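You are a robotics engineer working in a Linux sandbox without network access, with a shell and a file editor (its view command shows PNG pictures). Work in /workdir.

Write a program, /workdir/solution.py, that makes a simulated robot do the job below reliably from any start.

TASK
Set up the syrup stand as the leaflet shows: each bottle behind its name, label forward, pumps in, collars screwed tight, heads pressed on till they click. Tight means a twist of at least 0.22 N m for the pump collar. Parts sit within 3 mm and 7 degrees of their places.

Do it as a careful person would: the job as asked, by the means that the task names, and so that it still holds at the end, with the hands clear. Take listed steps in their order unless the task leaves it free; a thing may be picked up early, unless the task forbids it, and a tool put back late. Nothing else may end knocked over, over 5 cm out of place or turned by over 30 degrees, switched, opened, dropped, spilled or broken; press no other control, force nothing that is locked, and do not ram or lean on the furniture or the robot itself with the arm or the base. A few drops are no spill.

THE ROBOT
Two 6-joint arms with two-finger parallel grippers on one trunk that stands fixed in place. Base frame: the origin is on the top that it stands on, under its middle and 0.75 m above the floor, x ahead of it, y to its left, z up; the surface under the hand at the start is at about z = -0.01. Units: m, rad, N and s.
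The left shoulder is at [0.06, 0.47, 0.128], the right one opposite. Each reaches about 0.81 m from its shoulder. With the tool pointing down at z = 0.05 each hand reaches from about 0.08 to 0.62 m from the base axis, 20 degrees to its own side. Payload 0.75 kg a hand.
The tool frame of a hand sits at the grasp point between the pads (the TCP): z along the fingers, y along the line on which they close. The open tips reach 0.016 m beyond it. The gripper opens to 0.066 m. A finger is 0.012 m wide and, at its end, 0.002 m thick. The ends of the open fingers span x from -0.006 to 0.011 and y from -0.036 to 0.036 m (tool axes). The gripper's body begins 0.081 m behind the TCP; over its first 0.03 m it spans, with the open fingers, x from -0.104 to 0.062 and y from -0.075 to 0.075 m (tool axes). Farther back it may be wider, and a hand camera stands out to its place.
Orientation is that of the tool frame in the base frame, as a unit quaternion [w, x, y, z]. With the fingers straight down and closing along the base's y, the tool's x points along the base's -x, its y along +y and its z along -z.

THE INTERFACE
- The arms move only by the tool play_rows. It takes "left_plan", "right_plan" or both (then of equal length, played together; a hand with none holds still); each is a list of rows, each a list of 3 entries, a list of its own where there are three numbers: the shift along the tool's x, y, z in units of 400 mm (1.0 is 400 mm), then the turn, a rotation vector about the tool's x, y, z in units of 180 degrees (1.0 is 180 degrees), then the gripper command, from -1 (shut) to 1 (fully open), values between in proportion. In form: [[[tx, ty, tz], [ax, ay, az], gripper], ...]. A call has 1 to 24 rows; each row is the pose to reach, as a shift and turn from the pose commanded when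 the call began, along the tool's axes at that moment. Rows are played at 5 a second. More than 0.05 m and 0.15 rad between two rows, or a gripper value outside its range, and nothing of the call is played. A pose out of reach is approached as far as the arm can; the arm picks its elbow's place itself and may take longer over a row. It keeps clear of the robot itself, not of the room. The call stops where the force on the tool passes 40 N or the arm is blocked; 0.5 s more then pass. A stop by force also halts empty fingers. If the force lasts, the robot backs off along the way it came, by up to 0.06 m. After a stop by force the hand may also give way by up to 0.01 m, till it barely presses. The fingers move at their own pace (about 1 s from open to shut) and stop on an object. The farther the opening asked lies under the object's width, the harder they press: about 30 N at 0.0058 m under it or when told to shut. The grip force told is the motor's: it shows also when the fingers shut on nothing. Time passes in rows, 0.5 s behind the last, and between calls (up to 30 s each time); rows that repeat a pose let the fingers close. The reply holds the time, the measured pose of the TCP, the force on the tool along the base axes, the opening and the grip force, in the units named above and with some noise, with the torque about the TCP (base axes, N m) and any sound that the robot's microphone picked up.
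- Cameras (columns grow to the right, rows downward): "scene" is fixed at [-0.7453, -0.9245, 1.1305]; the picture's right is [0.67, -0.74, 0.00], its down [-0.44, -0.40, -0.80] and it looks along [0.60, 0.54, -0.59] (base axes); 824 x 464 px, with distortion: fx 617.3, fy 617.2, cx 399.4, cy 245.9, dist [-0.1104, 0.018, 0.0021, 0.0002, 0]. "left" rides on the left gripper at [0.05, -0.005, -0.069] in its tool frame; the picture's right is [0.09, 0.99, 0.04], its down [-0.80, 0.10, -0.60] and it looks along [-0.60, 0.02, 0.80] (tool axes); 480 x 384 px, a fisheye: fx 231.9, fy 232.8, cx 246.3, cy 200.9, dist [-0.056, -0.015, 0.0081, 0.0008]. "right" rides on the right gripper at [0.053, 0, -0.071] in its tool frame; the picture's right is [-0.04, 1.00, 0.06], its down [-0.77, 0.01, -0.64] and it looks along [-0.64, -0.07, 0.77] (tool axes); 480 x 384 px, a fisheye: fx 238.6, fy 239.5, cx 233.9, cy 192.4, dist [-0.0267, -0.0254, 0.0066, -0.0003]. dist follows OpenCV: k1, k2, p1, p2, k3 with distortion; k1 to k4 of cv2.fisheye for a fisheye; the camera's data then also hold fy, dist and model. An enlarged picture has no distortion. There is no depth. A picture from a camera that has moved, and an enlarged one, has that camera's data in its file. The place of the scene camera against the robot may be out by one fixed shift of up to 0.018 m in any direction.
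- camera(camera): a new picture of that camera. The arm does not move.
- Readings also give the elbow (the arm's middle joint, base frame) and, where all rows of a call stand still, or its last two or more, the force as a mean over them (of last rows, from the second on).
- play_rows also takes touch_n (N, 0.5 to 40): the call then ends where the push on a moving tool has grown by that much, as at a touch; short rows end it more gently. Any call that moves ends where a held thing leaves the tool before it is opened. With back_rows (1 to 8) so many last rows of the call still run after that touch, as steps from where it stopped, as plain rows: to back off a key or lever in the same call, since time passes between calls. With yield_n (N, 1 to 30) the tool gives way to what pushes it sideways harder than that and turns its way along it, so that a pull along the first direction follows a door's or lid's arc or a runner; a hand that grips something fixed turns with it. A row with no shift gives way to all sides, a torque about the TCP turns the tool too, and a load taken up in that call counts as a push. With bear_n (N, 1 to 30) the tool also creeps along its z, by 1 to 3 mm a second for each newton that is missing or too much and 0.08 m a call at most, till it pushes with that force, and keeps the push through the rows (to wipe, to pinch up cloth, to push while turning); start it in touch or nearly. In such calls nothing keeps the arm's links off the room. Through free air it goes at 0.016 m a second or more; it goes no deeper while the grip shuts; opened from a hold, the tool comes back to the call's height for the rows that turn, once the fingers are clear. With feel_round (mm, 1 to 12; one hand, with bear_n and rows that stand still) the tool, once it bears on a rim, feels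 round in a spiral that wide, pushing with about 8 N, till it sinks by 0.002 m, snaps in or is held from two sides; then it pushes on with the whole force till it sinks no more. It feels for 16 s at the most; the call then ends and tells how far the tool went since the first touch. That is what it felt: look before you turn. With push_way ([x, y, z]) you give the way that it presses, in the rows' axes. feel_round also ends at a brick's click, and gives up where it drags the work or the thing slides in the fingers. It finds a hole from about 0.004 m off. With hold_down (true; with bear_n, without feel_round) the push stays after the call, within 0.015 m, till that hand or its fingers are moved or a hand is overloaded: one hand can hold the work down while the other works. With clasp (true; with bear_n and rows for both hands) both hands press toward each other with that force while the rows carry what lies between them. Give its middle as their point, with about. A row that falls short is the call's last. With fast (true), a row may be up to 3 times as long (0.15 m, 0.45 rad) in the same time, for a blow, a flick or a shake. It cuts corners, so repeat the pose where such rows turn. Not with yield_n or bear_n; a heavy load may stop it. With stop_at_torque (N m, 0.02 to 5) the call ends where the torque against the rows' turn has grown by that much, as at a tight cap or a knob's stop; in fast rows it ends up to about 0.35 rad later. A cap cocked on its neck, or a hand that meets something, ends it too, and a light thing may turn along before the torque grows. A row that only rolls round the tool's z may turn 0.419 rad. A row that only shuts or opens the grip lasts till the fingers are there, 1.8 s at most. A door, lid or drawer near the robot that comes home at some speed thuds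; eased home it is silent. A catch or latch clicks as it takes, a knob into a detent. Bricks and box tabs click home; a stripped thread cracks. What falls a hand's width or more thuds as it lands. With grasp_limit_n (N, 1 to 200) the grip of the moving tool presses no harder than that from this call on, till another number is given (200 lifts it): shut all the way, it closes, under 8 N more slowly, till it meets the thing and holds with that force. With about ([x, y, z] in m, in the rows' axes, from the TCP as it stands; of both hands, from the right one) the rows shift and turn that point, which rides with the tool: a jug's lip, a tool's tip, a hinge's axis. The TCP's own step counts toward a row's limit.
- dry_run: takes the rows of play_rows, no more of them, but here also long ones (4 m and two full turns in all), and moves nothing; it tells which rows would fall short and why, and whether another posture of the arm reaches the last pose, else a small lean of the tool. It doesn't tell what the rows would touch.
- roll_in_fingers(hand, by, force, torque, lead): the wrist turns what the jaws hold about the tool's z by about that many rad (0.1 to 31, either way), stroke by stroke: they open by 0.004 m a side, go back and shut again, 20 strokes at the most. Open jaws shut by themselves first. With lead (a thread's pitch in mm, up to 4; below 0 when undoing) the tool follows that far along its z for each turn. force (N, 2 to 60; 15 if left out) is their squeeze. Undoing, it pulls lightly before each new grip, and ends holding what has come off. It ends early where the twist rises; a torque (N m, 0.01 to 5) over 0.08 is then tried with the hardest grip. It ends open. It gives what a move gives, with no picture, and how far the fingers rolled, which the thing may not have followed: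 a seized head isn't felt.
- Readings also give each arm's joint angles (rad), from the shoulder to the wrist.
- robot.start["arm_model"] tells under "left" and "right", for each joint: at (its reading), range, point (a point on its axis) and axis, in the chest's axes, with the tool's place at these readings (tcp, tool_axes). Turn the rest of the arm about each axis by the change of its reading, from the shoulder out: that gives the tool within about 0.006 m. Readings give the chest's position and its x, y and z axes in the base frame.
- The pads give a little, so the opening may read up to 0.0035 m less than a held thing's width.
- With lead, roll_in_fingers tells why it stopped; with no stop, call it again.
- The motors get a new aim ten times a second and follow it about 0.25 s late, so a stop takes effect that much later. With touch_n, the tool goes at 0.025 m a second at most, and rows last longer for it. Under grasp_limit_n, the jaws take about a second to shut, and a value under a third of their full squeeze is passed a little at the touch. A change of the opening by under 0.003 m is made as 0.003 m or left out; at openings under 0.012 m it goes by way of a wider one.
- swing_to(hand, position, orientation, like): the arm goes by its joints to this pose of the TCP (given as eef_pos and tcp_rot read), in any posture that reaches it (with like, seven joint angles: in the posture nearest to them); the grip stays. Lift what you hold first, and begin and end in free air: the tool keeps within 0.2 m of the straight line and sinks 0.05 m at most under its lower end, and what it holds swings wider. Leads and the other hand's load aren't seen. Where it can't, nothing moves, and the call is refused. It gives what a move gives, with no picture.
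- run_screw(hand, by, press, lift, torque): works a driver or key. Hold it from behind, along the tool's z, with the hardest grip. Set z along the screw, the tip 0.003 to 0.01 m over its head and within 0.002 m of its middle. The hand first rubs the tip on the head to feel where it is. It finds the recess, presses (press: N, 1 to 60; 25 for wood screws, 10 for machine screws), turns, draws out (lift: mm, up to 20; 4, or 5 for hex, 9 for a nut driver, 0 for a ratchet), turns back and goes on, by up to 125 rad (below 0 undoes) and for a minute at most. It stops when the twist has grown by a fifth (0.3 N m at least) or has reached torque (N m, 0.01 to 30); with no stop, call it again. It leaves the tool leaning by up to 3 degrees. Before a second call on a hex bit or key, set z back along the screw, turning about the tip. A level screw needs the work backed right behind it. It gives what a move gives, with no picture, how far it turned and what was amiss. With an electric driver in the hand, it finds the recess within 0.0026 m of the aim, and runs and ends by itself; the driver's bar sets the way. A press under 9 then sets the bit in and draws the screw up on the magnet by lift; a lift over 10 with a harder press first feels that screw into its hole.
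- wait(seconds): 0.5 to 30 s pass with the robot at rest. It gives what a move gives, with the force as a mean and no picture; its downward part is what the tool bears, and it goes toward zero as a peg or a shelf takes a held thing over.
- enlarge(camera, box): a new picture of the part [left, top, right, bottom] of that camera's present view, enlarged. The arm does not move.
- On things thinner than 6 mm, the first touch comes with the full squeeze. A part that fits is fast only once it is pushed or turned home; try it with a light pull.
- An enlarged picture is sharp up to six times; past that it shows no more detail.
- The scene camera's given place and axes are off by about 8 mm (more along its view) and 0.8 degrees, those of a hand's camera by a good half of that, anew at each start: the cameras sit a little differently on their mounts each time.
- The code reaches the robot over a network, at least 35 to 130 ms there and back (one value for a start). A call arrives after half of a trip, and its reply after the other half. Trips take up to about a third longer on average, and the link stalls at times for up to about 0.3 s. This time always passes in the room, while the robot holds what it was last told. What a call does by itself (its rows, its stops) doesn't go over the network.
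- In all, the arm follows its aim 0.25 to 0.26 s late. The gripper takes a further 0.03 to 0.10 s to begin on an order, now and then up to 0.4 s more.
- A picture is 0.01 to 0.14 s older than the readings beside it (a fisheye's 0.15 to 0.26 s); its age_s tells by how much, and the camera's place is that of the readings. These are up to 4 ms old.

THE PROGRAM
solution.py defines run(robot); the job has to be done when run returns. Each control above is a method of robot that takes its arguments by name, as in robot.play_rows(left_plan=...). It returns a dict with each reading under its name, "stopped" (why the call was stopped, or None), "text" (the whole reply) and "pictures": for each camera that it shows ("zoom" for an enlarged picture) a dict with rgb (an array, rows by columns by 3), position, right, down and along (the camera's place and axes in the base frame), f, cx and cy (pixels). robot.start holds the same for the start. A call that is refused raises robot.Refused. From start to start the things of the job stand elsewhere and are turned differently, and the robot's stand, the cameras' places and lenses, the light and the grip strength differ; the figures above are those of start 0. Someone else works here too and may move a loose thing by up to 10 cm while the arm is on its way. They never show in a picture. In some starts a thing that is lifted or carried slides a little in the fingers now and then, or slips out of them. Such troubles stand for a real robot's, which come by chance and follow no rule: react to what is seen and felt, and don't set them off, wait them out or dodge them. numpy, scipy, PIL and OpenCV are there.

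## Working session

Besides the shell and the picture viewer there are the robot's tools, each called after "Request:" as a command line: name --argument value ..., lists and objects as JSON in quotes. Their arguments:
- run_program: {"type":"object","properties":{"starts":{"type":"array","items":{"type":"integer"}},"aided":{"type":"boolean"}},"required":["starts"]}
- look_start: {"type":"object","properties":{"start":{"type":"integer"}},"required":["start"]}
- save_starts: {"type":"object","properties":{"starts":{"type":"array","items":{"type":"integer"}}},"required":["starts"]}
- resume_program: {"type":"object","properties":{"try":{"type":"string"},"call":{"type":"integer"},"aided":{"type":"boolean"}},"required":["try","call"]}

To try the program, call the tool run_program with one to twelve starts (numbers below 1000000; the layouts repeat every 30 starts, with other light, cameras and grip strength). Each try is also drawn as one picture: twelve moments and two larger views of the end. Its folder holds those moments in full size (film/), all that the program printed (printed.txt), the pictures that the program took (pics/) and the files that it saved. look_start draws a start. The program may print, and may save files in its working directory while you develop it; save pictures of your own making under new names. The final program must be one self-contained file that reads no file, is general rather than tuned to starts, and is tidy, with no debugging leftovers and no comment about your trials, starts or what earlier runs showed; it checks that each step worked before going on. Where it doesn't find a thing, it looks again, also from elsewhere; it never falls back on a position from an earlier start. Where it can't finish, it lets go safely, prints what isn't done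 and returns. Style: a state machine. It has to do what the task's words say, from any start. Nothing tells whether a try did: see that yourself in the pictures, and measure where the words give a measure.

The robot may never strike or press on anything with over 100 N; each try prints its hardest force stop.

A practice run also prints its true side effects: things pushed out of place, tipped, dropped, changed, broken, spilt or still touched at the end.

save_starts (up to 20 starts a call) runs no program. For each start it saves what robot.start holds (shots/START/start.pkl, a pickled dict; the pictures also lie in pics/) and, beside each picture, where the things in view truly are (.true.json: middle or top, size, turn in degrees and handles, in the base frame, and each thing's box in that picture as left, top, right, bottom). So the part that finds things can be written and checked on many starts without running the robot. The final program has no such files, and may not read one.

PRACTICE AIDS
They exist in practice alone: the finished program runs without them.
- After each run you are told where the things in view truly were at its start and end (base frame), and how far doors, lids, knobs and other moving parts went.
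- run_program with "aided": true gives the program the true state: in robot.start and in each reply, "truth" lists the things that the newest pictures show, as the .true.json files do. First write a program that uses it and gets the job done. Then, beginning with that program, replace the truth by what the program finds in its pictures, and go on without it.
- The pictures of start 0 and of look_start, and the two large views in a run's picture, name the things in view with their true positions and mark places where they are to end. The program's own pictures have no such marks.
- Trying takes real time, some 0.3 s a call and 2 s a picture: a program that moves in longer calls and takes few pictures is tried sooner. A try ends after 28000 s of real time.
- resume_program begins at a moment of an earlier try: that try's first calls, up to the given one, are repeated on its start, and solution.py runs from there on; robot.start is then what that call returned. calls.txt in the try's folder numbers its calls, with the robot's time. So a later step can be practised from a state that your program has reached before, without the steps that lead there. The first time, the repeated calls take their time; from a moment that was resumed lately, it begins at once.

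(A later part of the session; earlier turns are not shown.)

```bash
cd /workdir && ls && ls src dev && grep -n "LEAST_MATCH" src/*.py
```

```text
__pycache__
dev
mk
pics
rng
runs
shots
solution.py
sq
src
start0
tmp
dev:
ck.py
ed.py
exp1.py
exp10.py
exp11.py
exp12.py
exp2.py
exp3.py
exp4.py
exp5.py
exp6.py
exp7.py
exp8.py
exp9.py
exp_base.py
exp_drop.py
hooks.py
kin.py
layouts.pkl
layouts.py
lint.py
mock.py
off.py
refine.py
resume.py
sol.py
spot.txt
study1.py
study2.py
study3.py
study4.py
study5.py
surv.py

src:
1_geometry.py
2_arm.py
3_vision.py
4_shapes.py
5_spotting.py
6_world.py
7_finding.py
8_handling.py
91_screwing.py
92_job.py
src/7_finding.py:7:LEAST_MATCH = {"stand": 0.7, "bottle": 0.55, "fallen bottle": 0.5, "pump": 0.6, "collar": 0.65, "head": 0.75}
src/7_finding.py:8:LEAST_MATCH_AGAIN = 0.55
src/7_finding.py:21:    least = LEAST_MATCH_AGAIN if thing in world.things and thing is not world.stand else LEAST_MATCH[thing.kind]
```

```bash
cd /workdir && cat src/7_finding.py
```

```text
# ------------------------------------------------------------------- finding

SURVEY = [(0.08, 0.25), (0.1, 0.08), (0.22, 0.02), (0.36, 0.03), (0.46, 0.15), (0.33, 0.17), (0.2, 0.2), (0.22, 0.34),
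          (0.35, 0.33), (0.48, 0.32)]
SURVEY += [(x, -y) for x, y in SURVEY] + [(0.5, -0.46), (0.33, -0.46)]
# The share of its outline by which a thing is first known, and by which a part is known again in its place.
LEAST_MATCH = {"stand": 0.7, "bottle": 0.55, "fallen bottle": 0.5, "pump": 0.6, "collar": 0.65, "head": 0.75}
LEAST_MATCH_AGAIN = 0.55
EYE_CATCH = {"bottle": 0.06, "fallen bottle": BOTTLE_HALF, "holder": HOLDER_HEIGHT, "pump": PUMP_STEP}
ROUND = ("pump", "collar")


def measure(world, thing, view, reach, turn=8 * DEG, tilt=0.3 * DEG):
    """Corrects the pose of a thing that stands about where it is thought to. False if it isn't there."""
    outline, turn = world.outline(thing), 0 if thing.kind in ROUND else turn
    poses = thing.pose.upright().turned(np.linspace(-turn, turn, 2 * int(turn / (4 * DEG)) + 1))
    spread = [0.01, 0.01, (0.1 if thing.kind == "fallen bottle" else 3) * MM, tilt, tilt, turn + 1e-4]
    guesses = [thing.pose.upright()] + search(outline, world.scale, view, poses, reach, 3, steps=14)
    fits = [Fit(outline, world.scale, view, guess, spread, 1.5 * MM) for guess in guesses]
    fit = max(fits, key=lambda fit: fit.match)
    least = LEAST_MATCH_AGAIN if thing in world.things and thing is not world.stand else LEAST_MATCH[thing.kind]
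    found = fit.match > least and abs(fit.pose.p[2] - thing.pose.p[2]) < 0.008
    if found:
        world.shift(thing, fit.pose)
    return found


def label_contrasts(world, bottle, view):
    """For each face that the view shows, by its quarter turns, how much it has of the label's bands."""
    contrasts = {}
    heights = [np.linspace(low, high, 11)[2:-2] for low, high in zip(LABEL_BANDS, LABEL_BANDS[1:])]
    bands = np.array([[(x, -BOTTLE_HALF, z) for x in np.linspace(-0.01, 0.01, 9) for z in band] for band in heights])
    for quarter in range(4):
        pose = bottle.pose @ Pose(R=rz(quarter * np.pi / 2))
        points = pose(world.scale * bands)
        pixels = view.pixels(points)
        if unit(view.camera.p - points.mean((0, 1))) @ pose.R[:, 1] < -0.17 and view.shows(pixels).mean() > 0.9:
            low, middle, high = np.log(sample(view.rgb, pixels).min(-1) + 8)
            contrasts[quarter] = min(np.median(low), np.median(high)) - np.percentile(middle, 25)
    return contrasts


def look_round(world, arms, thing):
    """Brings a camera to one side of a thing after another. Yields the arm each time."""
    point = thing.pose.p + world.scale * EYE_CATCH.get(thing.kind, 0.01) * EZ
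    arm = min(arms, key=lambda arm: (bool(arm.held), norm(point - arm.shoulder)))
    make_room(world, arms, arm)
    out, seen = heading(point - arm.shoulder), []
    sides = list(out + np.array([0, 30, -30, 60, -60, 90, -90, 120, -120, 150, -150]) * DEG)
    while sides:
        side = max(sides, key=lambda side: min([abs(wrap(side - other)) for other in seen] + [80 * DEG]))
        sides.remove(side)
        for slant in np.array([36, 30] if thing.kind == "bottle" else [18, 28, 8]) * DEG:
            pose = viewpoint(world, arm, point, max(0.3 - point[2], 0.17) / np.cos(slant), side, slant)
            if pose and plan_travel(world, arm, pose):
                travel(world, arm, pose)
                seen.append(side)
                yield arm
                break


def inspect(world, arms, thing):
    """Whether a closer look confirms a thing."""
    return any(measure(world, thing, close_view(world, arm, thing, 0.014), 0.012, 16 * DEG)
               for arm in itertools.islice(look_round(world, arms, thing), 2))


def inspect_bottle(world, arms, bottle):
    """Whether closer looks confirm a bottle and show which face has the label."""
    faces, misses = {}, 0
    for arm in look_round(world, arms, bottle):
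        view = close_view(world, arm, bottle, 0.016)
        if measure(world, bottle, view, 0.014, 8 * DEG if faces else 44 * DEG):
            faces.update(label_contrasts(world, bottle, view))
        else:
            misses += 1
        labelled = [quarter for quarter in faces if faces[quarter] > 0.25] or set(range(4)) - set(faces)
        if len(labelled) == 1:
            bottle.pose = bottle.pose @ Pose(R=rz(labelled.pop() * np.pi / 2))
            return True
        if misses > 1 + len(faces):
            break
    return False


def inspect_fallen_bottle(world, arms, bottle):
    """Whether closer looks confirm a fallen bottle and show which end has the neck."""
    ends, misses = np.zeros(2), 0
    for arm in itertools.islice(look_round(world, arms, bottle), 4):
        view = close_view(world, arm, bottle, 0.035)
        if measure(world, bottle, view, 0.014, 16 * DEG):
            for end, pose in enumerate(bottle.pose.turned([0, np.pi])):
                neck = placed_edges(fallen_neck_outline, pose, world.scale, view)
                ends[end] += view.edge_score(neck, np.zeros((1, 3)), 2.5)[0]
        else:
            misses += 1
        if misses > 1 or ends.max() > 2 * ends.min():
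            break
    bottle.pose, = bottle.pose.turned([ends.argmax() * np.pi])
    return ends.any()


def inspect_holder(world, arms, holder):
    """The pumps that closer looks show in the holder."""
    seats = [holder.pose @ Pose(world.scale * np.array([slot * HOLDER_PITCH, 0, HOLDER_HEIGHT - PUMP_SEAT]))
             for slot in (-1, 0, 1)]
    pumps, found = [Thing("pump", seat) for seat in seats], []
    for arm in itertools.islice(look_round(world, arms, holder), 2):
        found += [pump for pump in pumps
                  if pump not in found and measure(world, pump, close_view(world, arm, pump, 0.014), 0.012)]
        if len(found) >= world.missing("pump"):
            break
    return found


def identify(world, arms, views):
    """Adds to the world what is missing in it and is found in the views."""
    chart = world.chart(views)

    def candidates(kind, spot, *flavour):
        missing = functools.partial(world.missing, kind.split()[-1], *flavour)
        poses = spot(chart, world.table, world.scale, *flavour) if missing() else []
        fresh = (Thing(kind, pose, *flavour) for pose in poses
                 if all(norm((pose.p - other.pose.p)[:2]) > 0.02 for other in world.things))
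        return itertools.takewhile(lambda _: missing(), itertools.islice(fresh, missing() + 4))

    sought = [("bottle", spot_bottles, inspect_bottle, flavour) for flavour in FLAVOURS]
    sought += [("fallen bottle", spot_fallen_bottles, inspect_fallen_bottle, flavour) for flavour in FLAVOURS]
    for kind, spot, confirm, *flavour in sought + [("collar", spot_collars, inspect), ("head", spot_heads, inspect)]:
        for thing in candidates(kind, spot, *flavour):
            if confirm(world, arms, thing):
                world.things.append(thing)
    for holder in candidates("holder", spot_holders):
        pumps = inspect_holder(world, arms, holder)
        if len(pumps) >= world.missing("pump"):
            world.things += [holder] + pumps
    world.places += [thing.pose.p for thing in world.things]


def survey(world, arms, places):
    """Looks at places of the table from above and takes up what is found there."""
    views = []
    for x, y in places:
        arm = min(arms, key=lambda arm: abs(arm.shoulder[1] - y))
        make_room(world, arms, arm)
        views += filter(None, [overlook(world, arm, x, y)])
    for view, thing in itertools.product(views, world.things):
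        for body in world.bodies(thing.kind) if thing.slot is not None else []:
            view.hide(thing.pose(body))
    if views:
        identify(world, arms, views)


def refind_stand(world, arms):
    """Looks for the stand anew. Gives how far it has been moved."""
    stand, before = world.stand, world.stand.pose
    for (x, y), arm in itertools.product([before.p[:2]] + STAND_SEARCH, [arm for arm in arms if not arm.held]):
        make_room(world, arms, arm)
        view = overlook(world, arm, x, y)
        for guess in [before] + [pose for pose, order in spot_stand(view) if order == world.order] if view else []:
            world.shift(stand, Pose([*guess.p[:2], before.p[2]], guess.R))
            if measure(world, stand, close_view(world, arm, stand, 0.02), 0.015):
                return norm(stand.pose.p - before.p)
            world.shift(stand, before)
    raise Trouble("the stand was not found")
```

```bash
cd /workdir && cat src/92_job.py
```

```text
# ------------------------------------------------------------- state machine

# The leaflet's steps, each with the order in which the slots are best filled.
STEPS = {"bottle": (2, 1, 0), "pump": (0, 1, 2), "collar": (0, 1, 2), "head": (0, 1, 2)}
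MOST_SETBACKS = 6


class Job:
    """Each state is a method that does one step, checks it and gives the next state. Any trouble leads to recover."""

    def __init__(self, robot):
        self.link, self.world = Link(robot), World()
        self.arms = [Arm(self.link, name) for name in ("left", "right")]
        self.calibrated = False
        self.tours = [SURVEY, np.add(SURVEY, 0.04)]
        self.move = self.part = self.trouble = None
        self.setbacks = 0

    def run(self):
        state = self.calibrate
        while state:
            try:
                state = state()
            except Trouble as trouble:
                self.trouble, self.setbacks = trouble, self.setbacks + 1
                state = self.recover if self.setbacks <= MOST_SETBACKS else self.finish

    def calibrate(self):
        for arm in self.arms:
            arm.anchor()
        for arm in self.arms:
            park(self.world, arm)
        Calibration(self.world, self.arms).run()
        self.calibrated = True
        return self.choose

    def choose(self):
        world = self.world
        if not self.calibrated:
            return self.calibrate
        if any(arm.held for arm in self.arms):
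            return self.stand_up if self.move.target.tilt > 45 * DEG else self.place
        if self.tours and any(world.missing(kind) for kind in STEPS):
            return self.search
        for kind, slots in STEPS.items():
            parts = {slot: world.fitted(kind, slot) for slot in slots}
            for self.part in parts.values():
                if self.part and not self.part.done:
                    return {"collar": self.screw, "head": self.press}.get(kind, self.check)
            if not all(parts.values()):
                self.move = choose_move(world, self.arms, kind, [slot for slot in slots if not parts[slot]])
                return self.take
        return self.finish

    def search(self):
        survey(self.world, self.arms, self.tours.pop(0))
        return self.choose

    def take(self):
        make_room(self.world, self.arms, self.move.arm)
        take(self.world, self.move)
        return self.choose

    def stand_up(self):
        """Sets a fallen bottle on its foot. It is then sought anew, for its label."""
        _, arm, bottle, _, target, _ = self.move
        make_room(self.world, self.arms, arm)
        set_down(self.world, arm, target)
        bottle.kind, arm.in_hand = "bottle", arm.in_hand @ self.world.lying
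        let_go(self.world, arm)
        self.forget(bottle)
        return self.choose

    def place(self):
        _, arm, thing, _, target, slot = self.move
        make_room(self.world, self.arms, arm)
        if slot is None:
            set_down(self.world, arm, target)
        else:
            fit = {"bottle": fit_bottle, "pump": fit_pump, "collar": fit_collar, "head": fit_head}[thing.kind]
            seat = self.world.seat(thing.kind, slot)
            fit(self.world, arm, slot, Pose(seat.p, target.R) if thing.kind in ROUND else seat)
        thing.slot = slot
        let_go(self.world, arm)
        return self.choose

    def screw(self):
        screw_collar(self.world, self.arms, self.part.slot)
        return self.accept

    def press(self):
        world, head = self.world, self.part
        seat = world.seat("head", head.slot)
        if not self.link.clicked():
            head.pose = seat.raised(HEAD_SOCKET / 2)
            self.move = self.move._replace(arm=press_head(world, self.arms, head))
        if not self.link.clicked():
            raise Trouble("the head doesn't click")
        head.pose = seat
        return self.check

    def check(self):
        world, part, expected = self.world, self.part, self.part.pose
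        trouble, tilt = Lost(part, "is not seen in its place"), (2 if part.kind == "head" else 0.3) * DEG
        for arm in itertools.chain([self.move.arm], itertools.islice(look_round(world, self.arms, part), 2)):
            part.pose = expected
            if measure(world, part, close_view(world, arm, part, 0.01), 0.008, tilt=tilt):
                off = world.seat(part.kind, part.slot).to(part.pose)
                if norm(off[:2]) < 5 * MM and abs(off[2]) < 6 * MM and (part.kind in ROUND or abs(off[5]) < 6 * DEG):
                    return self.accept
                trouble = Misplaced(part, "doesn't sit right")
        raise trouble

    def put_back(self):
        arm = self.move.arm
        make_room(self.world, self.arms, arm)
        set_down(self.world, arm, arm.held.home)
        let_go(self.world, arm)
        return self.choose

    def accept(self):
        self.part.done, self.setbacks = True, 0
        self.world.failed_moves.clear()
        return self.choose

    def recover(self):
        world, thing = self.world, getattr(self.trouble, "thing", None)
        world.failed_moves += filter(None, [self.move])
        self.tours = self.tours or [SURVEY + 0.04 * level(self.setbacks + 1)[:2]]
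        lost = None if isinstance(self.trouble, Misplaced) else thing
        for arm in self.arms:
            if arm.held and (arm.empty() or "left the tool" in str(self.trouble)):
                arm.grip(0)
            if arm.held and arm.empty():
                arm.held.pose = arm.pose() @ arm.in_hand
                lost, arm.held = arm.held, None
        unfitted = lost and lost.slot is None and lost is not world.stand
        gone = self.forget(lost) if unfitted else []
        held = next((arm.held for arm in self.arms if arm.held), None)
        if held and held is thing and norm((held.pose.p - held.home.p)[:2]) < 0.01:
            return self.put_back
        for arm in self.arms:
            withdraw(world, arm)
        if unfitted:
            lost.pose = lost.home
            if inspect(world, self.arms, lost):
                world.things += gone
        elif lost:
            refind_stand(world, self.arms)
            if lost is not world.stand and not inspect(world, self.arms, lost) and not lost.done:
                self.forget(lost)
        elif thing and thing.kind != "head":
            thing.slot = None
        return self.put_back if held and (held is thing or self.setbacks % 3 == 0) else self.choose

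    def forget(self, lost):
        """Strikes a thing from the world, so that it is sought: where it was, round about, and then everywhere."""
        gone = [lost]
        if lost.kind == "pump" and lost.slot is None:
            gone = self.world.loose("pump") + self.world.loose("holder")
        self.world.things = [thing for thing in self.world.things if thing not in gone]
        place = lost.pose.p[:2]
        self.tours = [[place], place + ring(0.09, 0, ANY_STEP, 5)[:, :2], SURVEY]
        return gone

    def finish(self):
        world = self.world
        for arm in self.arms:
            with contextlib.suppress(Trouble):
                withdraw(world, arm)
                if arm.held:
                    self.put_back()
            with contextlib.suppress(Trouble):
                park(world, arm)
        undone = [f"{kind} {slot + 1}" for kind, slot in itertools.product(STEPS, range(3))
                  if not (world.fitted(kind, slot) and world.fitted(kind, slot).done)]
        if undone:
            print(f"Not done: {', '.join(undone)}. Last trouble: {self.trouble}.")
        else:
            print("The syrup stand is set up.")


def withdraw(world, arm):
    """Frees an empty hand, and draws the hand straight up till it and its load are clear."""
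    if not arm.held and arm.opening < FULL_GAP:
        arm.relax()
        arm.grip(min(max(arm.gap() + 0.012, arm.opening), FULL_GAP))
    start, obstacles, points = arm.pose(), Obstacles(world, arm), carried_points(world, arm)
    for rise in np.arange(0, 0.16, 0.01):
        if obstacles.clearance(arm.drawn_in(start.raised(rise)), points) > 0.012:
            break
    if rise:
        arm.insist(arm.follow([arm.drawn_in(pose) for pose in line(start, start.raised(rise), 0.008)]))


def run(robot):
    Job(robot).run()
```

```bash
cd /workdir && cat src/8_handling.py
```

```text
# ------------------------------------------------------------ planning grips

PINCH = np.array([0.0035, 0, 0.010])
ALL_ROUND = range(0, 360, 15)
BESIDE_SPOUT = (60, 75, 90, 105, 120, 240, 255, 270, 285, 300)
# height and width where the pads meet it; headings and pitches of the tool (degrees, the best pitch first);
# straight way up that the hand needs where it is taken and where it is fitted; harmless slide in the fingers
Handle = collections.namedtuple("Handle", "height width headings pitches rise_from rise_to slide")
HANDLES = {
    "bottle": Handle(0.058, 2 * BOTTLE_HALF, (0, 90, 180, 270), (15, 25, 5, 35, 45), 0.08, 0.036, 0.01),
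    "fallen bottle": Handle(0.028, 2 * BOTTLE_HALF, (90, 270), (45, -38, 38, -30, 52, -45, 15, 0), 0.08, 0.08, 0.01),
    "pump": Handle(0.1175, 0.0151, ALL_ROUND, (20, 30, 10, 40, 50, 58, 66), 0.115, 0.115, 0.006),
    "collar": Handle(0.008, 2 * COLLAR_RADIUS, ALL_ROUND, (10, 20, 0, 30), 0.04, 0.065, 0.004),
    "head": Handle(0.013, 2 * HEAD_RADIUS, BESIDE_SPOUT, (10, 20, 0, 30), 0.04, 0.04, 0.0055),
}
Move = collections.namedtuple("Move", "merit arm thing hold target slot", defaults=[None])


class GripPlanner:
    """Finds how a thing is best held so that it can be both taken and set down."""

    def __init__(self, world, arms, thing, slot=None):
        self.world, self.arms, self.thing, self.handle = world, arms, thing, HANDLES[thing.kind]
        mates = [other for other in world.things if other is thing or slot is not None and other.slot == slot]
        self.at_source = {arm: Obstacles(world, arm, [thing]) for arm in arms}
        self.at_target = {arm: Obstacles(world, arm, mates) for arm in arms}
        self.hand = hand_points(open_gap(world, thing))
        self.bulk = self.hand[self.hand[:, 2] < (0.007 if thing.kind == "pump" else np.inf)]
        self.known = {}

    def hold(self, azimuth, pitch):
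        """The tool's pose in the thing's frame."""
        R = tool_rot(azimuth * DEG, pitch * DEG)
        return Pose(self.world.scale * self.handle.height * EZ - R @ PINCH, R)

    def merit(self, obstacles, tool, rise):
        """From 0 to 1, how easily and freely the tool comes straight down to a pose; below 0 if it can't."""
        arm, key = obstacles.arm, (obstacles, rise, *np.round(np.r_[tool.p, tool.R[:, 0], tool.R[:, 2]], 3))
            merit = min(arm.ease(tool), arm.ease(tool.raised(rise)) + 0.02, 0.3) / 0.27 - 0.1
            if tool(self.hand)[:, 2].min() < self.world.table - 4 * MM:
                merit = -1
            if merit > 0:
                room = min(obstacles.clearance(tool.raised(height), self.bulk) for height in (0, rise / 2, rise))
                merit = min(merit, (room - 3 * MM) / 0.012, 10 * (1 - arm.strain(tool, self.thing.weight)))
            self.known[key] = merit

    def best(self, source, target, rise):
        """The best move from one pose to another, or None. A round thing may end turned."""
        turns = ALL_ROUND if self.thing.kind in ROUND else [0]
        targets, best = [target @ Pose(R=rz(turn * DEG)) for turn in turns], None
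        ways = itertools.product(enumerate(self.handle.pitches), self.arms, self.handle.headings)
        for (rank, pitch), arm, azimuth in ways:
            hold = self.hold(azimuth, pitch)
            failures = sum(abs(move.hold.tilt - hold.tilt) < DEG for move in self.world.failed_moves if move.arm is arm)
            most = (1 - 0.08 * rank) * 0.8 ** failures**2
            if best and best.merit >= most:
                continue
            taking = self.merit(self.at_source[arm], source @ hold, self.handle.rise_from)
            for end in targets if taking > 0 else []:
                setting = self.merit(self.at_target[arm], end @ hold, rise)
                merit = most * (min(taking, setting) + taking * setting) / 2
                if setting > 0 and (not best or merit > best.merit):
                    best = Move(merit, arm, self.thing, hold, end)
        return best

    def stops(self):
        """Poses in which the thing can be left on free places of the table, the best place first."""
        world, obstacles, points = self.world, self.at_source[self.arms[0]], self.world.points(self.thing.kind)
        ahead, aside = np.arange(0.1, 0.36, 0.02), np.arange(-0.24, 0.25, 0.02)
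        places = np.array(list(itertools.product(ahead, aside, [world.table])))
        room = np.minimum(obstacles.distance(places + 0.01 * EZ), 0.075)
        room -= 0.03 * abs(places[:, 1] - world.stand.pose.p[1] / 2)
        for _ in range(8):
            if room.max() < 0.045:
                return
            place = places[room.argmax()]
            room[norm(places - place, axis=1) < 0.05] = 0
            for stop in Pose(place).turned([0] if self.thing.kind in ROUND else np.arange(0, 360, 30) * DEG):
                if obstacles.distance(stop(points)).min() > 0.008:
                    yield stop

    def relay(self, target):
        """The best first move to a free place of the table from which the target can be reached, or None."""
        best = None
        for stop in self.stops():
            second = self.best(stop, target, self.handle.rise_to)
            first = second and self.best(self.thing.pose, stop, self.handle.rise_from)
            if first and (not best or first.merit * second.merit > best.merit):
                best = first._replace(merit=first.merit * second.merit)
                if best.merit > 0.85:
                    break
        return best


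def choose_move(world, arms, kind, slots):
    """The next move of a part toward one of the slots, which are tried in their order."""
    moves, pairs = [], []
    for slot in slots:
        seat = world.seat(kind, slot)
        for thing in world.loose(kind):
            if thing.flavour in (None, world.order[slot]):
                planner = GripPlanner(world, arms, thing, slot)
                move = planner.best(thing.pose, seat, planner.handle.rise_to)
                moves += [move._replace(slot=slot)] if move else []
                pairs.append((planner, seat))
        if any(move.merit > 0.2 or kind == "pump" for move in moves):
            break
    else:
        relays = filter(None, (planner.relay(seat) for planner, seat in pairs if kind != "pump"))
        moves += [move._replace(merit=move.merit / 4) for move in itertools.islice(relays, 1)]
    for bottle in [] if moves else world.loose("fallen bottle"):
        moves += righting_moves(world, arms, bottle)
    if not moves:
        raise Trouble(f"no {kind} can be brought to its place")
    return max(moves, key=lambda move: move.merit)


def righting_moves(world, arms, bottle):
    """Moves that stand a fallen bottle on a free place, or else lay it so that it can be stood up."""
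    planner = GripPlanner(world, arms, bottle)
    targets = [stop @ world.lying.inv() for stop in planner.stops()]
    moves = [planner.best(bottle.pose, target, planner.handle.rise_to) for target in targets]
    return list(filter(None, moves if any(moves) else map(planner.relay, targets[:12:2])))


def open_gap(world, thing):
    return min(world.scale * HANDLES[thing.kind].width + 0.018, FULL_GAP)


# ------------------------------------------------------------------ handling


class Lost(Trouble):
    """A thing isn't where it was thought to be."""

    def __init__(self, thing, how):
        super().__init__(f"the {thing} {how}")
        self.thing = thing


class Misplaced(Lost):
    """A thing is in sight, but doesn't sit as it should."""


def headroom(world, thing):
    """How far the tool has to rise from its hold on a thing for the fingers to be over it."""
    return world.points(thing.kind)[:, 2].max() - world.scale * HANDLES[thing.kind].height + 0.022


def grasps(world, arm, thing):
    """Whether the fingers' gap is that of the thing."""
    return abs(arm.gap() + MM - world.scale * HANDLES[thing.kind].width) < 4 * MM


def take(world, move):
    """Grips a thing, lifts it a little and sees that it follows."""
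    arm, thing, handle, above = move.arm, move.thing, HANDLES[move.thing.kind], headroom(world, move.thing)
    arm.opening = FULL_GAP
    approach(world, arm, (thing.pose @ move.hold).raised(above))
    if not measure(world, thing, close_view(world, arm, thing, 0.014), 0.012):
        raise Lost(thing, "is not where it was")
    thing.home, tool = thing.pose, thing.pose @ move.hold
    arm.opening = open_gap(world, thing)
    arm.move(tool.raised(above - 0.008))
    arm.settle(tool.raised(above - 0.008), PINCH, 1.5 * MM)
    arm.move(tool.raised(5 * MM), 0.008)
    arm.settle(tool, PINCH, 0.6 * MM, 4)
    arm.grip(0)
    if not grasps(world, arm, thing):
        raise Lost(thing, "is not in the fingers")
    arm.held, arm.in_hand = thing, move.hold.inv()
    arm.move(arm.pose().raised(0.06 if thing.kind == "pump" else 0.02), 0.008)
    if check_hold(world, arm) > handle.slide:
        raise Misplaced(thing, "has slid in the fingers")
    if thing.kind == "pump":
        arm.move(tool.raised(handle.rise_from), 0.01)


def check_hold(world, arm):
    """Measures how the held thing sits in the fingers, where it may have slid and swung. Gives how far it has slid."""
    thing, scale = arm.held, world.scale
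    if arm.empty():
        raise Trouble(f"the {thing} has left the fingers")
    view = close_view(world, arm, thing, 0.012)
    outline = pump_outline if thing.kind == "pump" else world.outline(thing)
    guess, closing = view.tool @ arm.in_hand, view.tool.R[:, 1]
    axes = np.array([np.cross(closing, guess.R[:, 2]), closing, guess.R[:, 2]])
    spread = [3 * MM, MM, 3 * MM, 0.3 * DEG, 2 * DEG, {"bottle": 0.2 * DEG, "head": 3 * DEG}.get(thing.kind, 1e-4)]
    fits = [Fit(outline, scale, view, guess, spread, 2 * MM, axes.T)]
    pinch, twists = view.tool @ Pose(PINCH), np.arange(-24, 25, 8) * DEG if thing.kind == "head" else [0]
    for drop in (0, 0.015, 0.03):
        for swing in np.arange(-14, 15, 2) * DEG if fits[0].match < 0.9 else []:
            poses = (pinch @ Pose(R=rotm(swing * EY)) @ pinch.inv() @ guess).raised(-drop).turned(twists)
            start, = search(outline, scale, view, poses, 0.011, axes=axes[::2])
            fits.append(Fit(outline, scale, view, start, spread, 2 * MM, axes.T))
        fit = max(fits, key=lambda fit: fit.match + 0.06 * (fit is fits[0]))
        if fit.match > 0.8:
            break
    if fit.match < (0.4 if thing.kind == "collar" else 0.55):
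        raise Misplaced(thing, "can't be made out in the fingers")
    before, arm.in_hand = arm.in_hand, view.tool.inv() @ fit.pose
    return norm(arm.in_hand.inv()(PINCH) - before.inv()(PINCH))


def let_go(world, arm):
    """Opens the fingers and draws them up from the thing."""
    arm.relax()
    thing, tool = arm.held, arm.pose()
    thing.pose, arm.held = (tool @ arm.in_hand).upright(), None
    arm.grip(open_gap(world, thing))
    arm.move(arm.drawn_in(tool.raised(headroom(world, thing))), 0.01)


def set_down(world, arm, target):
    """Stands the held thing on the table, or a pump in its holder."""
    hover = target.raised(HANDLES["pump"].rise_from if arm.held.kind == "pump" else 0.03) @ arm.in_hand.inv()
    off = arm.off(hover, arm.in_hand.p)
    if norm(off[:2]) > 0.01 or norm(off[3:]) > 20 * DEG:
        approach(world, arm, hover)
        with contextlib.suppress(Misplaced):
            check_hold(world, arm)
    arm.lower(target.raised(-0.01) @ arm.in_hand.inv(), arm.in_hand.p, 2.0, 6 * MM, free=0.02)
    borne = arm.pose() @ arm.in_hand
    arm.held.home = borne.raised(target.p[2] - borne.p[2])
    arm.in_hand = arm.pose().inv() @ arm.held.home


def sight(world, arm, pump, hover):
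    """Measures a pump in the stand from near the hover pose, looking past the fingers and their load."""
    marks = pump.pose(world.scale * np.outer((PUMP_STEP - 0.01, PUMP_HEIGHT), EZ))
    bodies = finger_pieces(arm.gap()) + [arm.in_hand(body) for body in world.bodies(arm.held.kind)]
    screens = [cv2.convexHull(project(arm.lens, arm.mount().inv()(body)).astype(np.float32)) for body in bodies]
    obstacles, points = Obstacles(world, arm), carried_points(world, arm)
    for tip, ahead, aside, up in sorted(itertools.product(range(5), range(4), range(-2, 3), range(4)), key=norm):
        pose = hover @ Pose(PINCH, rotm(-EY * tip * 8 * DEG)) @ Pose(0.015 * np.array([-ahead, aside, 0]) - PINCH)
        pose = pose.raised(0.02 * up + 0.002 * tip)
        pixels = project(arm.lens, (pose @ arm.mount()).inv()(marks))
        margin = min(-cv2.pointPolygonTest(screen, tuple(pixel), True) for screen in screens for pixel in pixels)
        if (margin > 0.15 * arm.lens["f"] and in_sight(arm, pose, marks[0]) and arm.ease(pose) > 0
                and obstacles.clearance(pose, points) > 3 * MM and plan_travel(world, arm, pose)):
            approach(world, arm, pose)
            return measure(world, pump, close_view(world, arm, pump, 0.012), 0.01, tilt=DEG)
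    raise Trouble(f"the pump can't be seen past the {arm.held}")


def peck(world, arm, seat, height, rim, depth, spacing, push=2.0):
    """Brings the held thing down past a narrow place, trying all round its aim. Gives the seat as found.

    height: where on the thing the narrow place meets it; rim: how far over its seat the thing is borne if it
    doesn't fit; depth: how much lower it is surely in.
    """
    for number in range(24):
        aim = seat.moved(spacing * np.sqrt(number) * level(2.4 * number))
        goal, point = aim.raised(rim - depth) @ arm.in_hand.inv(), arm.in_hand(height * EZ)
        arm.settle(goal.raised(depth + 4 * MM), point, tries=2)
        if arm.lower(goal, point, push, free=depth + 2 * MM) < 1.5 * MM:
            return aim
        arm.nudge(goal, point, arm.off(goal, point)[2] + depth + 4 * MM, learn=0.2)
        if number % 4 == 0:
            check_hold(world, arm)
    raise Trouble(f"the {arm.held} doesn't go in")


def fit_bottle(world, arm, slot, target):
    """Stands the held bottle in its pocket."""
    rim = world.scale * POCKET_DEPTH
    approach(world, arm, target.raised(rim + 0.014) @ arm.in_hand.inv())
    check_hold(world, arm)
    if not measure(world, world.stand, close_view(world, arm, world.stand, 0.005), 0.008, 4 * DEG):
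        raise Lost(world.stand, "is not where it was")
    seat = peck(world, arm, world.pocket(slot), 0, rim, 7 * MM, 0.6 * MM)
    if arm.lower(seat.raised(-0.01) @ arm.in_hand.inv(), arm.in_hand.p, 4.0) > 0.016:
        raise Trouble("the bottle doesn't go down in its pocket")


def fit_pump(world, arm, slot, target):
    """Lowers the held pump into its bottle."""
    bottle, scale = world.fitted("bottle", slot), world.scale
    approach(world, arm, target.raised(scale * PUMP_SEAT + 0.012) @ arm.in_hand.inv())
    check_hold(world, arm)
    visible = in_sight(arm, arm.pose(), bottle.pose.p)
    if visible and not measure(world, bottle, close_view(world, arm, bottle, 0.008), 0.008, 4 * DEG):
        raise Lost(bottle, "is not where it was")
    goal = Pose(world.seat("pump", slot).p, target.R) @ arm.in_hand.inv()
    arm.settle(goal.raised(scale * PUMP_SEAT + 0.008), arm.in_hand.p, 1.5 * MM)
    arm.move(goal.raised(scale * PUMP_SEAT - 0.012), 0.008)
    if -arm.off(goal, arm.in_hand.p)[2] > scale * PUMP_SEAT - 0.006:
        raise Trouble("the pump's tube misses the bottle")
    arm.move(goal.raised(0.045), 0.008)
    if arm.lower(goal.raised(-0.01), arm.in_hand(0.08 * EZ), 3.0, 6 * MM, free=0.05) > 0.016:
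        raise Trouble("the pump doesn't go down in the bottle")


def fit_collar(world, arm, slot, target):
    """Lowers the held collar over the pump onto the bottle's thread."""
    pump, scale = world.fitted("pump", slot), world.scale
    tip = scale * (PUMP_HEIGHT - COLLAR_SEAT)
    if not sight(world, arm, pump, target.raised(tip + 0.012) @ arm.in_hand.inv()):
        raise Lost(pump, "is not where it was")
    check_hold(world, arm)
    rim = scale * (PUMP_STEP - COLLAR_SEAT - COLLAR_ROOF)
    seat = Pose(pump.pose(scale * PUMP_STEP * EZ), target.R).raised(scale * (COLLAR_SEAT - PUMP_STEP))
    goal = seat @ arm.in_hand.inv()
    arm.move(goal.raised(tip + 0.01), 0.008)
    arm.settle(goal.raised(tip + 0.006), arm.in_hand.p, 1.5 * MM)
    arm.move(goal.raised(rim + 6 * MM), 0.006)
    seat = peck(world, arm, seat, scale * COLLAR_ROOF, rim, 6 * MM, 0.5 * MM)
    arm.lower(seat @ arm.in_hand.inv(), arm.in_hand.p, 4.0)


def press(arm, goal, point, most):
    """Pushes down ever harder, till a click is heard or a point of the tool sinks to the goal or drifts aside."""
    for push in range(8, most + 1, 2):
        off = arm.off(goal, point)
        if arm.link.clicked() or off[2] > 0 or norm(off[:2]) > 3 * MM or norm(arm.reading("contact_force")) > 33:
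            break
        arm.nudge(goal, point, -MM, push=push, learn=0)


def fit_head(world, arm, slot, target):
    """Pushes the held head onto the pump's tip till it clicks or the fingers slide."""
    pump, socket = world.fitted("pump", slot), world.scale * HEAD_SOCKET
    if not sight(world, arm, pump, target.raised(socket + 0.014) @ arm.in_hand.inv()):
        raise Lost(pump, "is not where it was")
    seat = world.seat("head", slot)
    arm.move(seat.raised(socket + 0.012) @ arm.in_hand.inv(), 0.008)
    check_hold(world, arm)
    arm.link.sounds = ""
    seat = peck(world, arm, seat, 0, socket, 0.5 * socket, 0.6 * MM, push=10.0)
    press(arm, seat.raised(-MM) @ arm.in_hand.inv(), arm.in_hand.p, 26)
    arm.in_hand = arm.pose().inv() @ seat


def press_head(world, arms, head):
    """Presses on a head's top with the tips of both fingers, as upright as may be, till it clicks."""
    planner, top = GripPlanner(world, arms, head, head.slot), world.scale * HEAD_HEIGHT * EZ

    def tips(pitch):
        """The point of the fingertips that bears: their middle, or their lower edge."""
        return np.array([FINGER[0, 2] if pitch else FINGER[0, 1:3].mean(), 0, FINGER[0, 0]])

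    def hold(azimuth, pitch):
        R = tool_rot(azimuth * DEG, pitch * DEG)
        return head.pose.upright() @ Pose(top - R @ tips(pitch), R)

    def merit(way):
        arm, azimuth, pitch = way
        return min(planner.merit(planner.at_target[arm], hold(azimuth, pitch), 0.015), 0.1) - pitch / 400

    arm, azimuth, pitch = max(itertools.product(arms, ALL_ROUND, (0, 4, 8, 14, 20, 30)), key=merit)
    make_room(world, arms, arm)
    arm.opening = FULL_GAP
    approach(world, arm, hold(azimuth, pitch).raised(0.015))
    if not measure(world, head, close_view(world, arm, head, 0.01), 0.006, tilt=2 * DEG):
        raise Lost(head, "is not on the pump")
    goal, point = hold(azimuth, pitch), tips(pitch)
    arm.grip(0.012)
    arm.settle(goal.raised(0.006), point, 0.6 * MM)
    arm.lower(goal.raised(-0.008), point, 4.0, 3 * MM, free=0.012)
    press(arm, goal.raised(-0.008), point, 30)
    arm.relax()
    arm.move(goal.raised(0.015), 0.008)
    arm.grip(FULL_GAP)
    return arm
```

```bash
cd /workdir && ./rng 037_start44 295 325 200; cat mk rng
```

```text
[296] CHECK 296 42 553.3
[297] measure cherry bottle True .94 103 d [.8 .2 4. .1 -.1 .1] at [396.5 -78.7 4.6] -98.0 ([.402, -.079, .06], -97.0, 0, [.001, .12])
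[297] ACCEPT cherry bottle 1 [.6 . 3.3 -.2 .2 .6] ([.402, -.079, .06], -97.0, 0, [.001, .12])
[297] TAKE 297 vanilla fallen bottle None .94 left [-1. -37. -1.] -150
[302] measure vanilla fallen bottle False .48 67 d [.6 -. -. .6 . -.2] at [302.4 296.8 -8.1] 88.7 ([.321, .297, .016], -91.0, 90, [-.009, .042])
[302] RECOVER 302 the vanilla fallen bottle is not where it was 44 565.2
[305] measure vanilla fallen bottle True .58 93 d [1.7 -3.2 -.1 -1. -.7 -7.2] at [301.7 296.8 -8.1] 88.8 ([.321, .297, .016], -91.0, 90, [-.009, .042])
[305] TAKE 305 vanilla fallen bottle None .77 left [-1. -29. -1.] 180
[308] measure vanilla fallen bottle False .42 61 d [.4 -. -. 1. .2 -.3] at [302.2 296.8 -8.1] 88.6 ([.321, .297, .016], -91.0, 90, [-.009, .042])
[308] RECOVER 308 the vanilla fallen bottle is not where it was 45 578.0
[311] measure vanilla fallen bottle True .58 92 d [1.7 -3.2 -.1 -.9 -.9 -7.] at [301.7 296.8 -8.1] 89.0 ([.321, .297, .016], -91.0, 90, [-.009, .042])
[311] TAKE 311 vanilla fallen bottle None .75 left [-1. -37. -1.] -150
[314] measure vanilla fallen bottle False .52 74 d [.5 -.2 -. .8 .5 -.5] at [302.1 296.6 -8.1] 88.5 ([.321, .297, .016], -91.0, 90, [-.009, .042])
[314] RECOVER 314 the vanilla fallen bottle is not where it was 46 591.5
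[317] measure vanilla fallen bottle True .51 81 d [1.5 -3.8 -. -1. .4 -7.4] at [301.5 296.2 -8.] 88.6 ([.321, .297, .016], -91.0, 90, [-.009, .042])
[317] TAKE 317 vanilla fallen bottle None .62 left [-2. -30. -1.] 180
[320] measure vanilla fallen bottle False .52 75 d [.8 .6 -.1 1.3 -.6 .3] at [302.3 296.8 -8.] 88.8 ([.321, .297, .016], -91.0, 90, [-.009, .042])
[320] RECOVER 320 the vanilla fallen bottle is not where it was 47 604.5
[323] measure vanilla fallen bottle True .58 93 d [1.8 -3.4 -.1 -1. -.8 -7.1] at [301.8 296.6 -8.1] 88.9 ([.321, .297, .016], -91.0, 90, [-.009, .042])
[323] TAKE 323 vanilla fallen bottle None .49 left [178. 44. 1.] 30
#!/bin/bash
# ./mk [dev files...]
cd /workdir; cat src/[0-9]*.py "$@" > solution.py; python3 -m py_compile solution.py && wc -l solution.py
#!/bin/bash
# ./rng RUN a b [width]
awk -F'[][]' -v a=$2 -v b=$3 '$2>=a && $2<=b' /workdir/runs/$1/out.txt | /workdir/sq ${4:-170}
```

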